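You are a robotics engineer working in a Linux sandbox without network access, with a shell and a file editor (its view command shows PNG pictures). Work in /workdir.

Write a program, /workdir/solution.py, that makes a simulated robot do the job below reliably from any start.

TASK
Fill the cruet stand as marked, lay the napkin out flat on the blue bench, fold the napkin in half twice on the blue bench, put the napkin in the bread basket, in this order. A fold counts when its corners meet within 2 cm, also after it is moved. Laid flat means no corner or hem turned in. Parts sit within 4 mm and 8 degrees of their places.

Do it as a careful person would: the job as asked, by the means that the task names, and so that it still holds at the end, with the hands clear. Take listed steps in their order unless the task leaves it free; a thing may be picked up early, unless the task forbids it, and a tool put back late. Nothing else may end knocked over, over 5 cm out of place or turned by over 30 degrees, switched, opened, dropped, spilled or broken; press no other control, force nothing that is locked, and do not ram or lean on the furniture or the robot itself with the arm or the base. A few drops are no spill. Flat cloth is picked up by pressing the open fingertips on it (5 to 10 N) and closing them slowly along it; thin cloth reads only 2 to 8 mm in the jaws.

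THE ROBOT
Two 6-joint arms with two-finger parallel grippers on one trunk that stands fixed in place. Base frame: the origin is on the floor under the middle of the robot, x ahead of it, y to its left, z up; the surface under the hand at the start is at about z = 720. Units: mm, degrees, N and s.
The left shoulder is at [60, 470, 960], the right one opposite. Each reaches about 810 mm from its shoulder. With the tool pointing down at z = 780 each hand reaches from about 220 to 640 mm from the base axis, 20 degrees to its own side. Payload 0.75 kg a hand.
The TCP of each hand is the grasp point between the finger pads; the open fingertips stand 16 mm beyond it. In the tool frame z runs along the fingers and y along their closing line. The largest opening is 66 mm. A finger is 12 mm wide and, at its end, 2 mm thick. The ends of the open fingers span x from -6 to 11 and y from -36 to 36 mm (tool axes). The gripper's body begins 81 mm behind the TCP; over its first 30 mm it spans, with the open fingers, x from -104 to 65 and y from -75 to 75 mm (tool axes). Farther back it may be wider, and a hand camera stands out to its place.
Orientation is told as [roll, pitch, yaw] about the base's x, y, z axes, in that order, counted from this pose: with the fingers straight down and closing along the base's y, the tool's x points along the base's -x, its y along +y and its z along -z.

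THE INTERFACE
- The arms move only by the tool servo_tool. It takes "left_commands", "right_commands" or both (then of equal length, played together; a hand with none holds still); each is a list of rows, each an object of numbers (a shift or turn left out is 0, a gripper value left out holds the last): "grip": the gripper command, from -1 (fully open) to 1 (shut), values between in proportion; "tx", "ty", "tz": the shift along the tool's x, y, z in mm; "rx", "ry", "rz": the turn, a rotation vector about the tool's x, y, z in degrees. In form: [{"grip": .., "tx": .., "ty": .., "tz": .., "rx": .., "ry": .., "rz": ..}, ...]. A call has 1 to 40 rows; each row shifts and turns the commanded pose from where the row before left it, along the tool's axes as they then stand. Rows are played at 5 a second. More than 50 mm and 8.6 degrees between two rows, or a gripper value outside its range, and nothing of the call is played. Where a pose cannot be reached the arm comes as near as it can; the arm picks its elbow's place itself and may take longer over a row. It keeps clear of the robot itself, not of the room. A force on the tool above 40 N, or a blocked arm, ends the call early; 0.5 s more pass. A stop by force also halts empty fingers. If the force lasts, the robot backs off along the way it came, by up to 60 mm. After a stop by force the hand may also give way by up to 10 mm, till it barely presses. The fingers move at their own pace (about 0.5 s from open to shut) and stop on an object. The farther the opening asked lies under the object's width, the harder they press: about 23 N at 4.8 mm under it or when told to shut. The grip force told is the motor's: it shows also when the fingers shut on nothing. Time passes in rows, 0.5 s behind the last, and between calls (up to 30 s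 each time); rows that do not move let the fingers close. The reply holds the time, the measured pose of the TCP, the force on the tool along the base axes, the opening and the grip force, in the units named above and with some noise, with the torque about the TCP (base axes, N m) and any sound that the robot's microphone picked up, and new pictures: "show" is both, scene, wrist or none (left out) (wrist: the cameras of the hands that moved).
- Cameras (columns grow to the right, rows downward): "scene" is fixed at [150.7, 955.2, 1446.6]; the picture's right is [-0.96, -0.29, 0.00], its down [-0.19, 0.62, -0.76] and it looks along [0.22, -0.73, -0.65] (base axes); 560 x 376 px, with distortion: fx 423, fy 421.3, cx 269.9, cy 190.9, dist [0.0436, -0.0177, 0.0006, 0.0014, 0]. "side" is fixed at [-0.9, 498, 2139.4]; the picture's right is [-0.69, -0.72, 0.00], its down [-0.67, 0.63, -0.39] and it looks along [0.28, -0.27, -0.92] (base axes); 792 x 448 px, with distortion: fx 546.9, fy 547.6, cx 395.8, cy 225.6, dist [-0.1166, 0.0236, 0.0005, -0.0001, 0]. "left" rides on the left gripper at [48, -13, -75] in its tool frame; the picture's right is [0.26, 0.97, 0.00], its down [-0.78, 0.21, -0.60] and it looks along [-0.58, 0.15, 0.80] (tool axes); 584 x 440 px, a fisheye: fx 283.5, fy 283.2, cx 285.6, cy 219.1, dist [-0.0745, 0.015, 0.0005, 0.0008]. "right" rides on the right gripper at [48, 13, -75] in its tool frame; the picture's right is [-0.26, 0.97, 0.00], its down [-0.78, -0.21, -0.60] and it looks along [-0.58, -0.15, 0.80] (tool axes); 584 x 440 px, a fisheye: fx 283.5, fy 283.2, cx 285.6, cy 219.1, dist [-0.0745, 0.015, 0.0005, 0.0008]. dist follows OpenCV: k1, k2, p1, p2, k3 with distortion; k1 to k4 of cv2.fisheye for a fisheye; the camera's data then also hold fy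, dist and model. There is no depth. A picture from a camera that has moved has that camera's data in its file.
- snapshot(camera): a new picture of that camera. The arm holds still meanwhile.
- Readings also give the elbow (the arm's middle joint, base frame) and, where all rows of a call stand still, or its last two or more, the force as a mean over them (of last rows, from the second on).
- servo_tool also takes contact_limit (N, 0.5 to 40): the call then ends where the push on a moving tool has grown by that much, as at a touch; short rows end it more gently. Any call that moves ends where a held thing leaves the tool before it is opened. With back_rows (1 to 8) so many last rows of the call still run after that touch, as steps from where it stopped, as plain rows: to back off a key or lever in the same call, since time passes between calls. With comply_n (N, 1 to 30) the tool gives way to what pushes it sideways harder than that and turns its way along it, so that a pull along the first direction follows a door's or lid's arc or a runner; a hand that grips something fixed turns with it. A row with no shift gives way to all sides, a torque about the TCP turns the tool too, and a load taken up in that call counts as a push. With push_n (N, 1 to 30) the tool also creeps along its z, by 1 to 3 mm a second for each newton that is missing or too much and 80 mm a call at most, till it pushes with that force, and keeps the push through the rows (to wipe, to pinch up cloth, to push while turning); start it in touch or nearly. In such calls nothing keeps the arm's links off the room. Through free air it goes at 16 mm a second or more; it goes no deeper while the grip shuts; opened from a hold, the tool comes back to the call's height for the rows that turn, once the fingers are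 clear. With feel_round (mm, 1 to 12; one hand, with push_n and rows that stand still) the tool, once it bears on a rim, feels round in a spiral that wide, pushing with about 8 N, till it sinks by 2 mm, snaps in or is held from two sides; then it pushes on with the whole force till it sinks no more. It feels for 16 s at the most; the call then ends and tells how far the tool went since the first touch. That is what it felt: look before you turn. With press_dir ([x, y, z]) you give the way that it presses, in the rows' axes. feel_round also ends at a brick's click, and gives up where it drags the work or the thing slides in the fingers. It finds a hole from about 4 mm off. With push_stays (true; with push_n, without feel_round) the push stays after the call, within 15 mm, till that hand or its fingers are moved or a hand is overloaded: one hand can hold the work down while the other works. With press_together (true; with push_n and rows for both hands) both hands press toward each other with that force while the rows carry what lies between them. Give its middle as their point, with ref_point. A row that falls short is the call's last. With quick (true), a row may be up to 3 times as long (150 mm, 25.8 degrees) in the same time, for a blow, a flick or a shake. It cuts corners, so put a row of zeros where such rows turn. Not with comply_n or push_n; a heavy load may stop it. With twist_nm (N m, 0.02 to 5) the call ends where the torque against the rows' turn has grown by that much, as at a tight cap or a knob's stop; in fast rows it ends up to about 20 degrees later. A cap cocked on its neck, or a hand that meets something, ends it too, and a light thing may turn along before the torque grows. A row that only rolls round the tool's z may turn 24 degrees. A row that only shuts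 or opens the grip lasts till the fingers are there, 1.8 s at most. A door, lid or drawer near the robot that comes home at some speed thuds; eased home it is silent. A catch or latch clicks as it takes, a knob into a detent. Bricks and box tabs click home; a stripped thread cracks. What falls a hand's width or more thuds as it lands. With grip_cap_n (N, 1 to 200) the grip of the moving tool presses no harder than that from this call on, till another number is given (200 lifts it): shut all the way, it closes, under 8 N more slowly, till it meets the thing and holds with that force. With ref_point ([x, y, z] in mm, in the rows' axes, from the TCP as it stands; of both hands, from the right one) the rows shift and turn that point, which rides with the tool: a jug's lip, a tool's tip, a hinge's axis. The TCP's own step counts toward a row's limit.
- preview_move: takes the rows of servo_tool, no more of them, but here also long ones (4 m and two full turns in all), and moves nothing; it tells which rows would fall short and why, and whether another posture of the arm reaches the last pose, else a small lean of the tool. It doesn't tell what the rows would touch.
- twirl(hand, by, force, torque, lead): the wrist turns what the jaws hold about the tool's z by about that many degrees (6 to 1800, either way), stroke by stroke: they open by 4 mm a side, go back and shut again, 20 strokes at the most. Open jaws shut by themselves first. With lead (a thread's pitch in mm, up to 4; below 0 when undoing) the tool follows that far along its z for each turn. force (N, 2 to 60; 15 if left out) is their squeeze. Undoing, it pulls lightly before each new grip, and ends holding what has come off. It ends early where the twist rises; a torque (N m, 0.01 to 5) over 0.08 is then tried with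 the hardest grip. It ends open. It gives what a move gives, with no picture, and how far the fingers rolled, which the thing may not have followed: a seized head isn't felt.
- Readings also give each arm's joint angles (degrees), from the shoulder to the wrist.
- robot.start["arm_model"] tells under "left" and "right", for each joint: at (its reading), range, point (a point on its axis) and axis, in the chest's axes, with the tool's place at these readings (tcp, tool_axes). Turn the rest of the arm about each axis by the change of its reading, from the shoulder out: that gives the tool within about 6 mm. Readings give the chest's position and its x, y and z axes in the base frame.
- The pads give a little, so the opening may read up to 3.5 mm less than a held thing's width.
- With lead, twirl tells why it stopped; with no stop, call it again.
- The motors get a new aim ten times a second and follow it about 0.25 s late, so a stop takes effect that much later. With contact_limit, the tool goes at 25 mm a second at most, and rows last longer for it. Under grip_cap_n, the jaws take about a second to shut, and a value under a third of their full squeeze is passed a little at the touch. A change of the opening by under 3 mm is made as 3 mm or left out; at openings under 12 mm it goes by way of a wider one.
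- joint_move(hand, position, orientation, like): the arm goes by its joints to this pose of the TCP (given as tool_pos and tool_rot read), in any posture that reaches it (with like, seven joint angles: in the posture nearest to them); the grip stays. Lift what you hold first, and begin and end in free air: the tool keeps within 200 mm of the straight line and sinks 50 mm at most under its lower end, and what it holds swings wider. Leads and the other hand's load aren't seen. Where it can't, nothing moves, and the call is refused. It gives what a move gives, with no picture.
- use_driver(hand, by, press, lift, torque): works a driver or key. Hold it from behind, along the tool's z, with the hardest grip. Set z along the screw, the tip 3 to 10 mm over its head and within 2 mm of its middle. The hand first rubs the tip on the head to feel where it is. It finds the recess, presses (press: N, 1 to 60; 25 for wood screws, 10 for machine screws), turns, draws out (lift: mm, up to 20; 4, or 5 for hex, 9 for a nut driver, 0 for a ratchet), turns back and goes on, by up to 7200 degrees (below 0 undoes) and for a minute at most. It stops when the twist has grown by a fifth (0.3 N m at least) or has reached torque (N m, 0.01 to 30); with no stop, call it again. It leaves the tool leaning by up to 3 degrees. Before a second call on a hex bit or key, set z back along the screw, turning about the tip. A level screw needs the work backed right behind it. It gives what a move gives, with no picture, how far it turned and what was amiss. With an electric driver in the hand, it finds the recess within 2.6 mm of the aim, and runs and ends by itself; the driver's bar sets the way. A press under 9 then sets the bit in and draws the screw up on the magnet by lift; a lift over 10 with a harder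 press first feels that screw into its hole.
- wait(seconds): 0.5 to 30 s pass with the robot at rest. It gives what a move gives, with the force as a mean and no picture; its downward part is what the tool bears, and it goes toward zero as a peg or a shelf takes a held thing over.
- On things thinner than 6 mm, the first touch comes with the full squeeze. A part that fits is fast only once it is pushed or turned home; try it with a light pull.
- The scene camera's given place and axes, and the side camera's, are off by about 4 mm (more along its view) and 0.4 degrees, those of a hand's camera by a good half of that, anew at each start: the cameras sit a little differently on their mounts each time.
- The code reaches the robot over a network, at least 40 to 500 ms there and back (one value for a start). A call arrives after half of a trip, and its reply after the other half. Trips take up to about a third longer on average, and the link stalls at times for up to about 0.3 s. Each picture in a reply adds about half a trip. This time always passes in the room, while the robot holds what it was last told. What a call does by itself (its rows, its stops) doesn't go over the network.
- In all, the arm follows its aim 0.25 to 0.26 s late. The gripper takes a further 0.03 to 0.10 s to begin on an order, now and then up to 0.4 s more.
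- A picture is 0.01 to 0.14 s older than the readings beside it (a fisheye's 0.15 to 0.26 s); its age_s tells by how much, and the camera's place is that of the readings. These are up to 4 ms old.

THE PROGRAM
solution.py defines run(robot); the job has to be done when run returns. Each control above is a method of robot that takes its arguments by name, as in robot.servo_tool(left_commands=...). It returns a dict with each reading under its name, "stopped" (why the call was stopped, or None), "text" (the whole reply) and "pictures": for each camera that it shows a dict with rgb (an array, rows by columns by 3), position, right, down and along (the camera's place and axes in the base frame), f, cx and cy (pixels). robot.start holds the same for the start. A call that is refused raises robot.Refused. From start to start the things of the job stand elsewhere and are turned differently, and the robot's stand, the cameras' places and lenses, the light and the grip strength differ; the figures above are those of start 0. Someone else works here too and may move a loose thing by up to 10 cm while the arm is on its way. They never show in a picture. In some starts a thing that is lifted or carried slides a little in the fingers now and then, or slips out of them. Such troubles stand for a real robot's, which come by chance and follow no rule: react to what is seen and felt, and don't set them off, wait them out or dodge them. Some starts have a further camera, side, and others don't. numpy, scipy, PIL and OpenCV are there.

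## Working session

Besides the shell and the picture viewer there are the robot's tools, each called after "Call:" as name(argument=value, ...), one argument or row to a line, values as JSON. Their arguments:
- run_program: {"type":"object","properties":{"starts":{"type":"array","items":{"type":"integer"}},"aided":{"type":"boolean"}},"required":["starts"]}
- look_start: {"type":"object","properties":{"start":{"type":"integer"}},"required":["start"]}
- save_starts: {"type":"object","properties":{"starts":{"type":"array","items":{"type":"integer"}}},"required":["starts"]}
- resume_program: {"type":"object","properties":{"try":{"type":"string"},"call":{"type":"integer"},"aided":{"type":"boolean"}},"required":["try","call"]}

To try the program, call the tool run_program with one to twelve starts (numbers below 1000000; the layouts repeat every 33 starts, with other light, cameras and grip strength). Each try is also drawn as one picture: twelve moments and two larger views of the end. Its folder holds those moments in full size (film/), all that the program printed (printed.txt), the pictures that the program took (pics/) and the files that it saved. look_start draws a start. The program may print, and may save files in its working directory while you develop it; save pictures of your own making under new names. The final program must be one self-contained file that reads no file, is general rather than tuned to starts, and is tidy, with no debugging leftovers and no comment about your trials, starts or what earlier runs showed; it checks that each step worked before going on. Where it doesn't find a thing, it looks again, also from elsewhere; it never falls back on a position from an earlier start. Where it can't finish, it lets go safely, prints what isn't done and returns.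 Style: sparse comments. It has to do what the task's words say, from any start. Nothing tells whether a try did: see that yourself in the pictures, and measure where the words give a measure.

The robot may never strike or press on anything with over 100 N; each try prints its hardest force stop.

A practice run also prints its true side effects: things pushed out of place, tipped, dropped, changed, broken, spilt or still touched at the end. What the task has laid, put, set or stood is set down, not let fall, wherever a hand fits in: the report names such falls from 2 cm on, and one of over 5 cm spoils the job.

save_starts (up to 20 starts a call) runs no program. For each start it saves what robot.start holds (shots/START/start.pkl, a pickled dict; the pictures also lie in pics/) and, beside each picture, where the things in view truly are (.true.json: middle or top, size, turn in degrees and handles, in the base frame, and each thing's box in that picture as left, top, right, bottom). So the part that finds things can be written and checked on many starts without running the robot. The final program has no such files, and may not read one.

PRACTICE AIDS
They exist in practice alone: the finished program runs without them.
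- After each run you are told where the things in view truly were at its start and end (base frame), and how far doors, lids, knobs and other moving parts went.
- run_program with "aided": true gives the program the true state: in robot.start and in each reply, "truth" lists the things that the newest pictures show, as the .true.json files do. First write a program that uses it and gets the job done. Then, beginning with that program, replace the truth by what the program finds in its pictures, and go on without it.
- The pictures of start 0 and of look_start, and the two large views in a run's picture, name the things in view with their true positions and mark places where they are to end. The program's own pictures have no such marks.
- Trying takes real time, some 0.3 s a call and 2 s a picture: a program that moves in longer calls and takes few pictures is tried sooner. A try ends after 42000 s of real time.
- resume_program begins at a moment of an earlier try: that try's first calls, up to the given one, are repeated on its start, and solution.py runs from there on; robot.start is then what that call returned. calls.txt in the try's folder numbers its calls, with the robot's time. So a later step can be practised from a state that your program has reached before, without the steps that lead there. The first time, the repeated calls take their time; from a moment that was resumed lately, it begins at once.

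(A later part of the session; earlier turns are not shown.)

```bash
cd /workdir/dev; cat parts/70_cloth.py
```

```text
# ---------------------------------------------------------------- handling the napkin

BITE = 45.0
INSET = 38.0
HANG = 285.0
HEM = 15.0
BACK, DRAG = 16.0, 24.0


class Hold:
    """A pinch at a point; its fingers close along a heading, which leads into the cloth."""

    def __init__(self, arm, point, inward, yaw, pitch, width=BITE):
        self.arm, self.point, self.inward = arm, np.asarray(point, float), inward
        self.yaw, self.pitch, self.width = yaw, pitch, width
        self.spin, self.last_pitch = 0, pitch
        self.shut = self.point + width / 2 * toward(inward)

    def pose(self, xy, height=0, spin=0, pitch=None):
        yaw = self.yaw + spin
        axes = tool_axes([0, self.pitch if pitch is None else pitch, yaw])
        return tipped(at_height(xy, TOUCH_Z + height), axes, yaw)

    def carried(self, xy, height, spin=0, pitch=None):
        return leaned(self.arm, self.pose(xy, height, spin, pitch))


class Lost(Exception):
    pass


class Hands:
    def __init__(self, rig, survey):
        self.rig, self.survey, self.room = rig, survey, survey.room

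    def look(self, target):
        arms = self.rig.arms
        self.rig.travel({arm: [within_reach(arm, raised(arm.goal, max(0, 930 - arm.goal[2])), 3),
                               self.survey.overview(arm, target)] for arm in arms}, 220, {arm: -1 for arm in arms})
        return [self.rig.look(arm) for arm in arms]

    def see(self, tag="look"):
        napkin = Napkin(self.look(np.array([430.0, 0])), self.room)
        self.debug(tag, napkin)
        if napkin.area:
            print("   seen %.3f" % (napkin.area / SIDE ** 2), napkin.sides.round(), "%.1f" % napkin.shear if napkin.area > 0.85 * SIDE ** 2 else "", napkin.tip_gaps.round(), np.round(napkin.dents), [int(t[2]) for t in napkin.tips])  # dev
        return napkin

    def level_pitches(self, arm, xy, yaw, width):
        """The tilts at which both fingertips can be set on a point, the least first."""
        for pitch in sorted(range(-48, 49, 6), key=abs):
            pose = tipped(at_height(xy, TOUCH_Z), tool_axes([0, pitch, yaw]), yaw)
            if in_reach(arm, pose, 4) and self.room.clearance(arm, pose, width) > 5:
                yield pitch

    def holds(self, arm, point, inward, width=BITE, leeway=(0,), tilts=1):
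        """Possible pinches at a point, with their costs, the cheapest first."""
        radial, found = heading(point - arm.shoulder[:2]), []
        for off, flip in itertools.product(leeway, (0, 180)):
            yaw = radial + wrap(inward + off - 90 + flip - radial)
            for pitch in itertools.islice(self.level_pitches(arm, point, yaw, width), tilts):
                cost = abs(off) + 0.7 * abs(pitch) + 0.1 * abs(yaw - radial)
                found.append((cost, Hold(arm, point, inward + off, yaw, pitch, width)))
        return sorted(found, key=lambda entry: entry[0])

    def pairs(self, options):
        """Pinches for both hands that leave each other room."""
        for pair in sorted(itertools.product(*options), key=lambda pair: pair[0][0] + pair[1][0]):
            holds = [hold for _, hold in pair]
            if between_hands(self.rig.arms, [hold.pose(hold.point) for hold in holds], holds[0].width) > 30:
                yield holds

    def touch_down(self, poses, force=7):
        """Lowers the fingertips till both bear on what is under them; returns the goals that keep them so."""
        pushes = {arm: arm.give(-(force[arm] if isinstance(force, dict) else force) * UP) for arm in poses}
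        goals = {arm: pose + pushes[arm] for arm, pose in poses.items()}
        for _ in range(6):
            self.rig.move({arm: [goal] for arm, goal in goals.items()}, 40, pressing=True)
            done = True
            for arm, pose in poses.items():
                now = arm.pose()
                held, roll = now[2] - goals[arm][2], pose[3] - now[3]
                if held < -0.6 * pushes[arm][2]:
                    goals[arm][2], done = now[2] + pushes[arm][2], False
                if abs(roll) > 0.2:
                    goals[arm][3], done = goals[arm][3] + roll, False
            if done:
                break
        return goals

    def work_jaws(self, goals, inward, width, draw=0):
        """Shuts or opens the jaws on the bench; the finger that lies toward inward stands still, or draws back."""
        travel = max(abs(width - arm.width) for arm in goals)
        done = np.r_[np.linspace(0, 1, int(travel / 4.5) + 2)[1:], 1, 1]
        paths, grips = {}, {}
        for arm, goal in goals.items():
            closing = tool_axes(goal[3:])[:, 1]
            shift = closing * np.sign(closing[:2] @ inward[arm]) * ((arm.width - width) / 2 - draw)
            paths[arm] = goal + done[:, None] * np.r_[shift, 0, 0, 0]
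            grips[arm] = arm.grip + done * (grip_for(width) - arm.grip)
        self.rig.play(paths, grips, pressing=True)

    def unload(self, arms):
        self.rig.play({arm: [raised(arm.pose(), rise) for rise in (-2, 1, 1, 1, 3)] for arm in arms}, pressing=True)

    def approach(self, poses, width):
        rig = self.rig
        rig.travel({arm: [within_reach(arm, raised(pose, 180) + [0, 40 * arm.side, 0, 0, 0, 0], 4), raised(pose, 60)]
                    for arm, pose in poses.items()}, 220, {arm: grip_for(width) for arm in poses})
        rig.travel({arm: [raised(pose, 12)] for arm, pose in poses.items()}, 90)

    def bite(self, poses, inward, width, force=7):
        """Presses the open fingertips on the cloth and gathers it between them."""
        self.rig.settle(list(poses), 1.5, 3)
        goals = self.touch_down(poses, force)
        self.work_jaws(goals, inward, width)
        self.unload(poses)

    def pinch(self, poses, inward, width):
        self.approach(poses, width)
        self.bite(poses, inward, 0)
        print("pinch", [(arm.width, tip_of(arm.pose()).round(1)) for arm in poses])

    def fits(self, holds, route, width=4):
        arms = [hold.arm for hold in holds]
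        return all(all(in_reach(arm, pose, 3) and self.room.clearance(arm, pose, width) > 4 for arm, pose in zip(arms, poses))
                   and (len(arms) == 1 or between_hands(arms, poses, width) > 22) for poses in route)

    def carry(self, holds, route, speed=150, **options):
        stopped = self.rig.move({hold.arm: poses for hold, poses in zip(holds, zip(*route))}, speed, **options)
        if stopped or min(hold.arm.width for hold in holds) < 0.6:
            print("lost", stopped, [hold.arm.width for hold in holds])
            raise Lost()

    def put_down(self):
        """Lowers whatever cloth is still held to the bench and lets go."""
        rig = self.rig
        holding = [arm for arm in rig.arms if arm.grip > 0 and arm.width > 0.6]
        for arm in rig.arms:
            if arm not in holding:
                self.survey.go(arm, self.survey.parking(arm), 66)
        routes = {}
        for arm in holding:
            tip = tip_of(arm.pose())
            xy = tip[:2] if len(holding) == 2 else np.array([400, 110 * arm.side])
            routes[arm] = [leaning(arm, at_height(np.maximum(xy, (290, -999)), z), arm.goal[5])
                           for z in (tip[2], TOUCH_Z + 25)]
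        if routes:
            rig.move(routes, 120)
            rig.set_grip({arm: grip_for(40) for arm in holding})
            rig.travel({arm: [within_reach(arm, raised(arm.pose(), 70), 3)] for arm in holding})

    def bar(self, holds, middle, span, height, across=90, share=1):
        """Poses for both hands with their fingertips on a level line, by that share turned for laying."""
        return [hold.carried(np.asarray(middle) + hold.arm.side * span / 2 * toward(across), height, share * hold.spin,
                             hold.pitch + share * (hold.last_pitch - hold.pitch)) for hold in holds]

    def lay_route(self, holds, span, way, hang=HANG):
        """From hanging to lying; it drags the hem a little where it first touches."""
        bar = lambda x, height: self.bar(holds, [x, 0], span, height)
        for last in range(int(min(590, self.room.ledge[0] - 75)), 500, -15) if way > 0 else range(285, 340, 10):
            pitches = [next(self.level_pitches(hold.arm, [last, hold.arm.side * span / 2], hold.yaw + hold.spin, 25), None)
                       for hold in holds]
            if None in pitches:
                continue
            for hold, pitch in zip(holds, pitches):
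                hold.last_pitch = pitch
            for first in range(215, 260, 15) if way > 0 else range(int(min(660, self.room.ledge[0] - 25)), 540, -15):
                route = [bar(first, hang + 15), bar(first + way * 70, hang - 28), bar(last - way * DRAG, 30)]
                if self.fits(holds, route):
                    return route
        return None

    def land(self, holds, poses, way=0):
        """Sets the pinched tips down moving backward, so that they trail outward, and unrolls the pinch."""
        rig = self.rig
        inward = {hold.arm: toward(hold.inward + hold.spin) for hold in holds}
        back = lambda hold, pose, by, height: hold.pose(tip_of(pose)[:2] + by * inward[hold.arm], height, hold.spin,
                                                        hold.last_pitch)
        rig.settle(list(inward), 3, 2)
        self.carry(holds, [[back(hold, pose, by, height) for hold, pose in zip(holds, poses)]
                           for by, height in ((2, 18), (BACK, 3))], 40, pressing=True)
        goals = self.touch_down({hold.arm: back(hold, pose, BACK, 0) for hold, pose in zip(holds, poses)}, 4)
        self.debug("landed")
        self.work_jaws(goals, inward, BITE + 4, BACK)
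        if way:
            rig.move({arm: [arm.goal + [way * (DRAG + 3), 0, 0, 0, 0, 0]] for arm in inward}, 50, pressing=True)
        self.unload(inward)
        rig.travel({arm: [within_reach(arm, raised(arm.pose(), 70), 3)] for arm in inward})

    def take(self, holds):
        self.pinch({hold.arm: hold.pose(hold.point) for hold in holds},
                   {hold.arm: toward(hold.inward) for hold in holds}, BITE)

    def corner_holds(self, arm, corner, count=6):
        return self.holds(arm, corner.tip + INSET * toward(corner.inward), corner.inward,
                          leeway=(0, 15, -15, 30, -30, 45, -45))[:count]

    def plan_spread(self, corners, body):
        arms = self.rig.arms
        way = 1 if wrap(heading(body - corners[1].tip) - heading(corners[0].tip - corners[1].tip)) > 0 else -1
        for holds in itertools.islice(self.pairs(list(map(self.corner_holds, arms, corners))), 8):
            for hold, corner in zip(holds, corners):
                hold.spin = wrap(90 + 90 * way + hold.arm.side * way * 45 - corner.inward)
            if not self.lay_route(holds, 250, way):
                continue
            line, middle = holds[0].shut - holds[1].shut, (holds[0].shut + holds[1].shut) / 2
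            route = [self.bar(holds, middle + f * ([420, 0] - middle), norm(line) - 6 * f, 60 + 280 * f,
                              heading(line) + f * wrap(90 - heading(line)), f) for f in np.linspace(0, 1, 5)]
            if self.fits(holds, route):
                return holds, route, way
        return None

    def stretch(self, holds, span):
        arms = self.rig.arms
        for want in np.arange(span + 6, 345, 12):
            self.carry(holds, [self.bar(holds, [420, 0], want, 340)], 60, pressing=True)
            span = norm(tip_of(arms[0].pose()) - tip_of(arms[1].pose()))
            if want - span > 5:
                break
        print("span", span.round(), [arm.width for arm in arms])
        return span - 2

    def spread(self, holds, route, way):
        """Lifts the napkin by two tips, draws it taut between them and lays it out."""
        self.take(holds)
        self.carry(holds, route[:1], 90)
        self.carry(holds, route[1:])
        span = self.stretch(holds, norm(holds[0].shut - holds[1].shut))
        lay = self.lay_route(holds, span, way)
        if lay is None:
            raise Lost()
        self.carry(holds, [[raised(pose, 30) for pose in lay[0]], lay[0]])
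        self.rig.settle(self.rig.arms, 4, 2)
        self.debug("start")
        self.carry(holds, lay[1:], 120)
        self.debug("laid")
        self.land(holds, lay[-1], way)

    def plan_trail(self, corner):
        options = sorted((entry for arm in self.rig.arms for entry in self.corner_holds(arm, corner)), key=lambda entry: entry[0])
        for _, hold in options:
            side = hold.arm.side
            first = np.array([290.0, -150 * side])
            for last in np.array([[570, 220], [570, 180], [570, 140], [520, 140]]) * [1, side]:
                hold.spin = wrap(heading(first - last) - hold.inward)
                hold.last_pitch = next(self.level_pitches(hold.arm, last, hold.yaw + hold.spin, 50), None)
                if hold.last_pitch is None:
                    continue
                above = np.array([400.0, 0])
                route = [[hold.carried(hold.shut, 60)], [hold.carried(hold.shut + 0.5 * (above - hold.shut), 300)],
                         [hold.carried(above, 450, hold.spin / 2, 0)], [hold.carried(first, 440, hold.spin, 0)],
                         [hold.carried(first + 0.2 * (last - first), 340, hold.spin, 0)],
                         [hold.carried(last, 30, hold.spin, hold.last_pitch)]]
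                if self.fits([hold], route):
                    return [hold], route
        return None

    def trail(self, holds, route):
        """Lifts the napkin by one tip till it hangs, and draws it out across the bench."""
        self.survey.park(self.rig.other(holds[0].arm))
        self.take(holds)
        self.carry(holds, route[:1], 90)
        self.carry(holds, route[1:4])
        self.debug("start")
        self.carry(holds, route[4:], 130)
        self.land(holds, route[-1])

    def open_out(self, napkin, last):
        """One step toward a flat napkin; last holds the points where the step before let go."""
        def worth(corner):
            trailing = min([norm(corner.tip - point) for point in last], default=0) > 200
            return np.clip(corner.trueness, 0, 0.8) + 0.3 * (corner.opening < 105) + 0.3 * trailing

        corners = sorted(napkin.corners, key=worth, reverse=True)
        pairs = [pair for pair in itertools.permutations(corners[:6], 2) if 150 < norm(pair[0].tip - pair[1].tip) < 350]
        pairs.sort(key=lambda pair: -sum(map(worth, pair)) - norm(pair[0].tip - pair[1].tip) / 600
                   + abs(wrap(heading(pair[0].tip - pair[1].tip) - 90)) / 600)
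        for pair in pairs if last or napkin.area > 0.4 * SIDE ** 2 else ():
            plan = self.plan_spread(pair, napkin.middle)
            if plan:
                print("spread", [(c.tip.round().tolist(), round(c.trueness, 2)) for c in pair], plan[2],
                      [(round(h.inward - c.inward), h.pitch, round(h.spin)) for h, c in zip(plan[0], pair)])
                self.spread(*plan)
                return [tip_of(arm.goal)[:2] for arm in self.rig.arms]
        for corner in corners:
            plan = self.plan_trail(corner)
            if plan:
                print("trail", corner.tip.round(), round(corner.trueness, 2), plan[0][0].arm.name)
                self.trail(*plan)
                return [tip_of(plan[0][0].arm.goal)[:2]]
        raise Unfinished("the napkin lies where it cannot be picked up")

    def touches(self, arm, points, beside=None):
        """Ways to lead the shut fingertips through points on the bench, the most upright first."""
        radial, found = heading(np.mean(points, 0) - arm.shoulder[:2]), []
        leans = [np.zeros(3)] + [np.r_[tilt * toward(radial + 90 + way), 0]
                                 for tilt in (10, 20, 30, 40) for way in range(0, 360, 45)]
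        for yaw in radial + np.array([0, 45, -45, 90, -90, 135, -135]):
            route, cost = [], 0.1 * abs(yaw - radial)
            for xy in points:
                for lean in leans:
                    pose = tipped(at_height(xy, TOUCH_Z), turn(lean) @ tool_axes([0, 0, yaw]), yaw)
                    if in_reach(arm, pose, 4) and self.room.clearance(arm, pose, 4) > 5 and (
                            beside is None or between_hands((arm, self.rig.other(arm)), (pose, beside), 4) > 15):
                        route.append(pose)
                        cost += norm(lean) / len(points)
                        break
            if len(route) == len(points):
                found.append((cost, np.array(route)))
        return sorted(found, key=lambda entry: entry[0])

    def bear_down(self, poses, forces):
        """Sets shut fingertips on the bench; returns by how much each goal lies off its pose."""
        rig = self.rig
        rig.travel({arm: [within_reach(arm, raised(pose, 130) + [0, 40 * arm.side, 0, 0, 0, 0], 4), raised(pose, 14)]
                    for arm, pose in poses.items()},
                   200, {arm: 1 for arm in poses})
        rig.settle(list(poses), 3, 2)
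        goals = self.touch_down(poses, forces)
        return {arm: goals[arm] - pose for arm, pose in poses.items()}

    def stroke(self, tracks, force=4):
        """Draws the cloth along the bench under shut fingertips, through each hand's points."""
        rig = self.rig
        options = {arm: self.touches(arm, points) for arm, points in tracks.items()}
        if not all(options.values()):
            return False
        routes = {arm: found[0][1] for arm, found in options.items()}
        offsets = self.bear_down({arm: route[0] for arm, route in routes.items()}, force)
        starts = {arm: tip_of(arm.pose()) - tip_of(route[0]) for arm, route in routes.items()}
        rig.move({arm: route[1:] + offsets[arm] for arm, route in routes.items()}, 50, pressing=True)
        for _ in range(2):
            lags = {arm: (tip_of(route[-1]) + starts[arm] - tip_of(arm.pose()))[:2] for arm, route in routes.items()}
            print("lags", list(lags.values()))
            if max(map(norm, lags.values())) > 2:
                rig.move({arm: [arm.goal + np.r_[np.clip(lags[arm], -5, 5), 0, 0, 0, 0]] for arm in routes}, 50, pressing=True)
        self.unload(routes)
        rig.travel({arm: [within_reach(arm, raised(arm.pose(), 70), 3)] for arm in routes})
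        return True

    def free(self, middle, across, length, depth, margin=3):
        """Whether a rectangle of bench is clear; its length runs along across."""
        local = box_surface((-length / 2, length / 2), (-depth / 2, depth / 2), (0, 0), 20)
        points = local @ about_z(across).T + at_height(middle, BENCH_Z + 10)
        return self.room.gap(points).min() > margin and points[:, 0].min() > self.room.front

    def fold_route(self, holds, end, across, ahead, drag):
        """Lifts a ridge till both halves hang, and lays them down behind it."""
        line, middle = holds[0].point - holds[1].point, (holds[0].point + holds[1].point) / 2
        span, hang = norm(line), SIDE / 2 - holds[0].width / 2
        start = end - (hang + drag) * ahead
        if not self.free((start + end) / 2 + 10 * ahead, across, span + 2 * HEM, hang + drag + 20):
            return None
        for hold in holds:
            hold.spin = across - heading(line)
        bar = lambda at, height, share=1: self.bar(holds, at, span, height, across - (1 - share) * holds[0].spin, share)
        route = [bar(middle, 50, 0), bar(middle, hang + 45, 0)]
        route += [bar(middle + f * (start - middle), hang + 45, f) for f in (0.25, 0.5, 0.75, 1)]
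        route += [bar(start, hang + 18), bar(start + (drag + 20) * ahead, hang - 25), bar(end - 10 * ahead, 20), bar(end, 8)]
        route += [bar(end + 25 * ahead, 11), bar(end + 25 * ahead, 70)]
        return route if self.fits(holds, route[::-1][:2], 22) and self.fits(holds, route[::-1][2:]) else None

    def plan_fold(self, points, width, places):
        line = heading(points[0] - points[1])
        options = [self.holds(arm, point, line + 90, width, tilts=9) for arm, point in zip(self.rig.arms, points)]
        pairs, kinds = [], set()
        for holds in self.pairs(options):
            kind = tuple(round(hold.yaw) for hold in holds)
            if kind not in kinds:
                kinds.add(kind)
                pairs.append(holds)
        for place, holds in itertools.product(places, pairs):
            route = self.fold_route(holds, *place)
            if route:
                print("fold", place, [(round(h.yaw), h.pitch) for h in holds])
                return holds, route
        return None

    def fold(self, holds, route):
        rig, arms = self.rig, self.rig.arms
        self.pinch({hold.arm: hold.pose(hold.point) for hold in holds}, {arm: np.zeros(2) for arm in arms}, holds[0].width)
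        self.debug('pinched')
        self.carry(holds, route[:2], 80)
        print([arm.width for arm in arms])
        self.carry(holds, route[2:7], 120)
        rig.settle(arms, 3, 2)
        self.debug("start")
        self.carry(holds, route[7:10], 90)
        self.debug("laid")
        rig.set_grip({arm: grip_for(22) for arm in arms}, 2)
        rig.travel(dict(zip(arms, zip(*route[10:]))), 80)

    def first_places(self):
        places = [(abs(side) + 0.5 * abs(x - 400) + 3 * tilt + 2 * (60 - drag) + 0.3 * abs(side), x, side, tilt, far, drag)
                  for x in range(370, 461, 15) for side in range(-60, 91, 15) for tilt in (5, 15, 25, 35) for far in (1, -1)
                  for drag in (60, 40, 25)]
        for _, x, side, tilt, far, drag in sorted(places):
            across = 90 - far * (90 - tilt)
            ahead = toward(90 + far * tilt)
            yield np.array([x, side]) + 60 * ahead, across, ahead, drag

    def smooth_out(self, napkin, way):
        """Draws the far hem outward or the near one inward, and its corners apart."""
        far_left, near_left, near_right, far_right = napkin.upright
        ends = np.array([far_left, far_right] if way > 0 else [near_left, near_right])
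        along = unit(ends[0] - ends[1])
        out = way * toward(heading(along) - 90)
        starts = ends - 34 * out - 36 * np.array([along, -along])
        travel = min(35, self.room.ledge[0] - 12 - ends[:, 0].max() if way > 0 else starts[:, 0].min() - 266)
        if travel < 12:
            return False
        apart = np.clip(SIDE + 6 - norm(ends[0] - ends[1]), 0, 30) / 2
        print("smooth", way, round(travel), round(apart))
        return self.stroke({arm: [start, start + travel * out + arm.side * apart * along]
                            for arm, start in zip(self.rig.arms, starts)})

    def flatten(self):
        last, way, strokes = [], 1, 0
        for step in range(30):
            napkin = self.see()
            if napkin.is_flat():
                return napkin
            try:
                if napkin.is_open() and strokes < 3:
                    way = -way if strokes else np.sign(last[0][0] - napkin.middle[0]) if last else 1
                    strokes += 1
                    if self.smooth_out(napkin, way) or self.smooth_out(napkin, way := -way):
                        continue
                last, strokes = self.open_out(napkin, last), 0
            except Lost:
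                self.put_down()
        raise Unfinished("the napkin could not be laid flat")

    def halve(self, napkin, width=66):
        plan = self.plan_fold(napkin.midline(HEM, 14), width, self.first_places())
        if plan is None:
            raise Lost()
        self.fold(*plan)
        return self.see("fold1")
```

```bash
cd /workdir/dev; cat parts/75_scoop.py
```

```text
# ---------------------------------------------------------------- taking several layers by their faces

SLOPE, SKEW, FLIP = 38.0, 18.0, 158.0
GAPE = 40.0
DEEP, FROM_END = 24.0, 32.0
SHOVED, HELD = 50.0, 36.0
LIFTED, LANDED = (55, DEEP, 68), (33, 15, 10)


def sloped(arm, tip, way, slope, flip=0, width=0):
    """The pose that slopes down along a heading, rolled about its axis, with its lower fingertip at a point."""
    yaw = way + 90 * arm.side
    axes = tool_axes([arm.side * (slope - 90), 0, yaw]) @ about_z(-arm.side * flip)
    return tipped(tip + width / 2 * axes[:, 1] * np.sign(axes[2, 1]), axes, yaw + arm.side * flip)


class Scoop:
    """A corner that a hand takes from its own side; along leads from the corner along that side's edge."""

    def __init__(self, arm, corner, along):
        self.arm, self.corner, self.along = arm, corner, unit(along)
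        self.inward = -arm.side * np.sign(along[0]) * toward(heading(along) + 90)
        self.way = heading(self.inward - np.tan(np.radians(SKEW)) * self.along)

    def point(self, along, inside, height):
        return at_height(self.corner + along * self.along + inside * self.inward, BENCH_Z + height)

    def pose(self, along, inside, height, width=0, flip=0, slope=SLOPE):
        return sloped(self.arm, self.point(along, inside, height), self.way, slope, flip, width)

    def biting(self, along):
        return sloped(self.arm, self.point(along, 23, 7), heading(self.inward), 54, -90)

    def shoving(self, width, drop=2.5, slope=52):
        """The pose with one fingertip on the cloth and the other on the bench, toward the cloth's end."""
        level = sloped(self.arm, self.point(0, 0, 0), self.way, slope, -90)
        push = np.r_[toward(self.way - 90 * self.arm.side), 0]
        axes = turn(np.degrees(drop / width) * np.cross(push, UP)) @ tool_axes(level[3:])
        return tipped(self.point(SHOVED, 46, 6.5 + drop / 2) - width / 2 * push, axes, level[5])

    def peeling(self, back, height, slope=SLOPE, hanging=48):
        """The pose that holds the corner over a point of the diagonal; high up, the cloth hangs flat from it."""
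        diagonal = unit(self.along + self.inward)
        low = self.pose(0, 0, 0, slope=slope)
        high = sloped(self.arm, UP, heading(self.inward - self.along), hanging, -90)
        first, last = tool_axes(low[3:]), tool_axes(high[3:])
        axes = turn(np.clip((height - 16) / 80, 0, 1) * turn_of(last @ first.T)) @ first
        return tipped(self.point(HELD, DEEP, height) + np.r_[back * diagonal, 0], axes, low[5] - 30 * self.arm.side)

    def hem(self, view, places):
        """How high the cloth's lower edge appears at places along this side."""
        heights = np.arange(-14, 26, 0.5)
        points = self.point(0, 2, 0) + places[:, None, None] * np.r_[self.along, 0] + heights[:, None] * UP
        rgb = sample(smooth(view, 0.8), view.project(points))
        warm = hues(rgb)[1]
        middle = (np.median(warm[:, :6]) + np.percentile(warm[:, -12:][warm[:, -12:] > np.median(warm[:, :6]) + 0.06], 15)) / 2
        cloth = rgb[..., 0] - rgb[..., 2] > middle * (rgb[..., 0] + rgb[..., 2]) + 6
        cloth = ndimage.binary_opening(cloth, np.ones((1, 3)))
        return np.where(cloth.any(1), heights[cloth.argmax(1)], np.nan)

    def tunnel(self, view, nominal):
        """The place along this side where a finger finds the most room under the cloth, and that room."""
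        places = np.arange(nominal - 55, nominal + 56.0)
        edge = self.hem(view, places)
        known = np.flatnonzero(~np.isnan(edge))
        if len(known) < 60:
            return nominal, 0
        first = known[0] + np.argmin(edge[known[0]:known[0] + 12]) if known[0] or edge[0] > 15 else 0
        edge = ndimage.median_filter(np.interp(places, places[known], edge[known]), 3)[first:]
        rise = edge - ndimage.grey_opening(edge, 61, mode="nearest")
        room = ndimage.minimum_filter1d(rise, 11, mode="constant")
        best = np.argmax(room - 0.08 * np.abs(places[first:] - nominal))
        return places[first + best], room[best]

    def height(self):
        pose = self.arm.pose()
        return tip_of(pose)[2] - self.arm.width / 2 * abs(tool_axes(pose[3:])[2, 1]) - BENCH_Z


class Folder:
    def __init__(self, hands):
        self.hands, self.rig, self.survey, self.room = hands, hands.rig, hands.survey, hands.room

    def together(self, scoops, route, speed, width=None, **options):
        grips = None if width is None else {scoop.arm: grip_for(width) for scoop in scoops}
        if self.rig.move({scoop.arm: route(scoop) for scoop in scoops}, speed, grips, **options):
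            raise Lost()

    def jaws(self, scoops, pose, first, last):
        """Opens or shuts the jaws while the lower finger stays."""
        widths = np.r_[np.linspace(first, last, int(abs(last - first) / 7) + 2)[1:], last]
        self.rig.play({scoop.arm: [pose(scoop, width) for width in widths] for scoop in scoops},
                      {scoop.arm: [grip_for(width) for width in widths] for scoop in scoops})

    def hump(self, scoops, along=37, width=18):
        """Raises a hump in two layers by friction."""
        self.together(scoops, lambda s: [raised(s.biting(along), 200) + [20, 40 * s.arm.side, 0, 0, 0, 0],
                                         raised(s.biting(along), 60)], 220, 46)
        self.together(scoops, lambda s: [raised(s.biting(along), 12)], 90)
        self.hands.bite({s.arm: s.biting(along) for s in scoops}, {s.arm: s.along for s in scoops}, width, 9)
        self.debug("bitten")
        self.together(scoops, lambda s: [raised(s.arm.goal, 3)], 40)
        self.rig.set_grip({s.arm: grip_for(GAPE) for s in scoops}, 4)
        self.together(scoops, lambda s: [raised(s.arm.goal, 35)], 120)

    def shove(self, scoop, first=62, last=21):
        """Raises a hump in all layers by pushing their ends along the bench."""
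        rig, arm, start = self.rig, scoop.arm, scoop.shoving(first)
        print("spare", arm.posture(start)[1], self.room.clearance(arm, start, first))
        self.hands.approach({arm: start}, first)
        rig.settle([arm], 1.5, 3)
        offset = self.hands.touch_down({arm: start}, 9)[arm] - start
        print("down", arm.pose() - start, offset)
        self.debug("down")
        widths = np.r_[np.linspace(first, last, 11)[1:], last, last]
        rig.play({arm: [scoop.shoving(width) + offset for width in widths]}, {arm: [grip_for(width) for width in widths]}, pressing=True)
        print("shut", arm.pose() - scoop.shoving(last), arm.width)
        self.debug("bitten")
        self.hands.unload([arm])
        self.together([scoop], lambda s: [raised(s.arm.goal, 3)], 40)
        rig.set_grip({arm: grip_for(GAPE)}, 4)
        self.together([scoop], lambda s: [raised(s.arm.goal, 35)], 120)

    def take(self, scoops, nominal=46, grasp=FROM_END):
        """Slides the lower finger through a hump and clamps the layers; returns the corners that show no hump."""
        rig, arms = self.rig, [scoop.arm for scoop in scoops]
        self.together(scoops, lambda s: [s.pose(nominal, -5, 65, 0, -45, 46), s.pose(nominal, -14, 20, GAPE),
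                                         s.pose(nominal, -14, 5, GAPE)], 120)
        rig.settle(arms, 1.5, 3)
        self.together(scoops, lambda s: [s.pose(nominal, -14, -4, GAPE)], 20, pressing=True)
        floor = {scoop: scoop.height() for scoop in scoops}
        self.debug("before%d" % nominal, scoops)  # dev
        found = {scoop: scoop.tunnel(rig.look(scoop.arm), nominal) for scoop in scoops}
        print("tunnels", np.array(list(found.values())))
        flat = [scoop for scoop, (place, room) in found.items() if room < 2.5 or abs(place - nominal) > 24]
        if flat:
            self.together(scoops, lambda s: [s.pose(nominal, -18, 20, GAPE), s.pose(nominal, -20, 70, 0, -45, 46)], 120)
            return flat
        self.together(scoops, lambda s: [s.pose(found[s][0] + 2, -14, floor[s] + 3, GAPE)], 30, pressing=True)
        for back, inside, height in ((0, -12, 1), (1, -6, 0.5), (2, 0, 0.5), (3, 6, 0.5), (4, 13, 2), (6, DEEP, 6)):
            self.together(scoops, lambda s: [s.pose(found[s][0] + 2 - back, inside, floor[s] + height, GAPE)], 40, pressing=True)
        self.together(scoops, lambda s: [s.pose(grasp, DEEP, 16, GAPE)], 50)
        rig.settle(arms, 2, 2)
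        self.jaws(scoops, lambda s, width: s.pose(grasp, DEEP, 16, width), GAPE, 0)
        print("clamp", np.array(list(floor.values())), [arm.width for arm in arms])
        self.debug("clamped")  # dev
        return []

    def give_back(self, scoops, grasp):
        """Lays lifted corners down where they were."""
        self.together(scoops, lambda s: [s.pose(grasp + 4, DEEP, 22), s.pose(grasp - 6, DEEP, 9)], 60)
        self.jaws(scoops, lambda s, width: s.pose(grasp - 6, DEEP, 9, width), 0, 20)
        self.together(scoops, lambda s: [s.pose(grasp - 6, -14, 9, 20), s.pose(grasp, -25, 70, 20)], 60)

    def withdraw(self, scoops, flip=0):
        self.together(scoops, lambda s: [s.pose(along, -40, 200, 16, flip * share) for along, share
                                         in zip(range(70, 151, 20), np.linspace(1, 0, 5))], 200)

    def left_behind(self, scoop):
        """How much cloth still lies under a lifted corner."""
        view = self.rig.look(scoop.arm)
        points = [scoop.point(along, inside, 2) for along in range(12, 41, 2) for inside in range(10, 37, 2)]
        return np.mean(hues(sample(smooth(view, 1), view.project(points)))[1] > 0)

    def arc(self, start, end, share):
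        """A pose on the way of a corner that is turned over onto another."""
        ahead, high = (1 - np.cos(np.pi * share)) / 2, np.sin(np.pi * share)
        first, last = start.point(FROM_END, DEEP, 16), end.point(*LANDED)
        return sloped(start.arm, first + ahead * (last - first) + 95 * high * UP,
                      start.way + share * wrap(end.way - start.way), SLOPE + 5 * share - 15 * high, FLIP * share)

    def fold_over(self, napkin):
        """Turns the near end of the strip over onto its far end; tells whether it got hold of both layers."""
        rig = self.rig
        far_left, near_left, near_right, far_right = napkin.upright
        sides = (rig.left, near_left, far_left), (rig.right, near_right, far_right)
        ends = {Scoop(arm, near, far - near): Scoop(arm, far, near - far) for arm, near, far in sides}
        self.hump(list(ends))
        if self.take(list(ends)):
            self.withdraw(ends)
            return False
        self.together(ends, lambda s: [s.pose(*LIFTED)], 70)
        under = [self.left_behind(scoop) for scoop in ends]
        print("under", under)
        self.debug("lifted", ends)  # dev
        if max(under) > 0.5 or min(arm.width for arm in rig.arms) < 0.6:
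            self.give_back(ends, FROM_END)
            self.withdraw(ends)
            return False
        shares = np.linspace(0, 1, 13)
        self.together(ends, lambda s: [self.arc(s, ends[s], share) for share in shares[3:-1]], 110)
        self.together(ends, lambda s: [self.arc(s, ends[s], 1)], 60)
        rig.settle(rig.arms, 2, 3)
        self.debug("laid")  # dev
        scoops = list(ends.values())
        over = lambda s, inside, height, width: s.pose(LANDED[0], inside, height, width, FLIP, SLOPE + 5)
        self.jaws(scoops, lambda s, width: over(s, *LANDED[1:], width), 0, 16)
        self.together(scoops, lambda s: [over(s, -12, 10, 16), over(s, -25, 70, 16)], 60)
        self.withdraw(scoops, FLIP)
        return True

    def stow(self, napkin):
        """Carries the napkin by its loose corners, which lie far and right, and lays it out in the basket."""
        rig, arm, basket = self.rig, self.rig.right, self.room.basket
        _, _, near, corner = napkin.upright
        scoop = Scoop(arm, corner, near - corner)
        self.survey.park(rig.left)
        self.shove(scoop)
        if self.take([scoop], 36, HELD):
            return False
        lift = [scoop.peeling(*step) for step in ((12, 45), (35, 80), (85, 130), (140, 185), (165, 250))]
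        self.together([scoop], lambda s: lift[:2], 70)
        print("under", self.left_behind(scoop), arm.width)
        self.debug("lifted", [scoop])  # dev
        self.together([scoop], lambda s: lift[2:], 100)
        self.debug("up")  # dev
        target = Scoop(arm, basket[:2] + about_z(basket[2])[:2, :2] @ [94, -82], toward(basket[2] + 180 + 10))
        lay = [target.peeling(*step, 58, 40) for step in ((212, 250), (212, 210), (178, 182), (85, 100), (40, 62), (12, 34), (0, 14))]
        self.together([scoop], lambda s: lay[:1], 130)
        rig.wait(1)
        self.debug("over")  # dev
        self.together([scoop], lambda s: lay[1:4], 80)
        self.debug("half")  # dev
        self.together([scoop], lambda s: lay[4:], 60)
        self.debug("laid")  # dev
        at = lambda inside, height, width: target.pose(HELD, inside, height, width, slope=58)
        self.jaws([scoop], lambda s, width: at(DEEP, 14, width), 0, 14)
        self.together([scoop], lambda s: [at(4, 22, 14), at(-10, 50, 14), at(-10, 110, 14)], 50)
        return True

    def see_stowed(self):
        arm, basket = self.rig.right, self.room.basket
        views = [self.survey.see(arm, viewpoint(arm, at_height(basket, BASKET_FLOOR), basket[2], 5, 330))]
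        napkin = Napkin(views, self.room, BASKET_FLOOR + 6)
        self.hands.debug("stowed", napkin)
        print("   seen %.3f" % (napkin.area / SIDE ** 2), napkin.sides.round(), napkin.tip_gaps.round(), np.round(napkin.dents))
        return napkin
```

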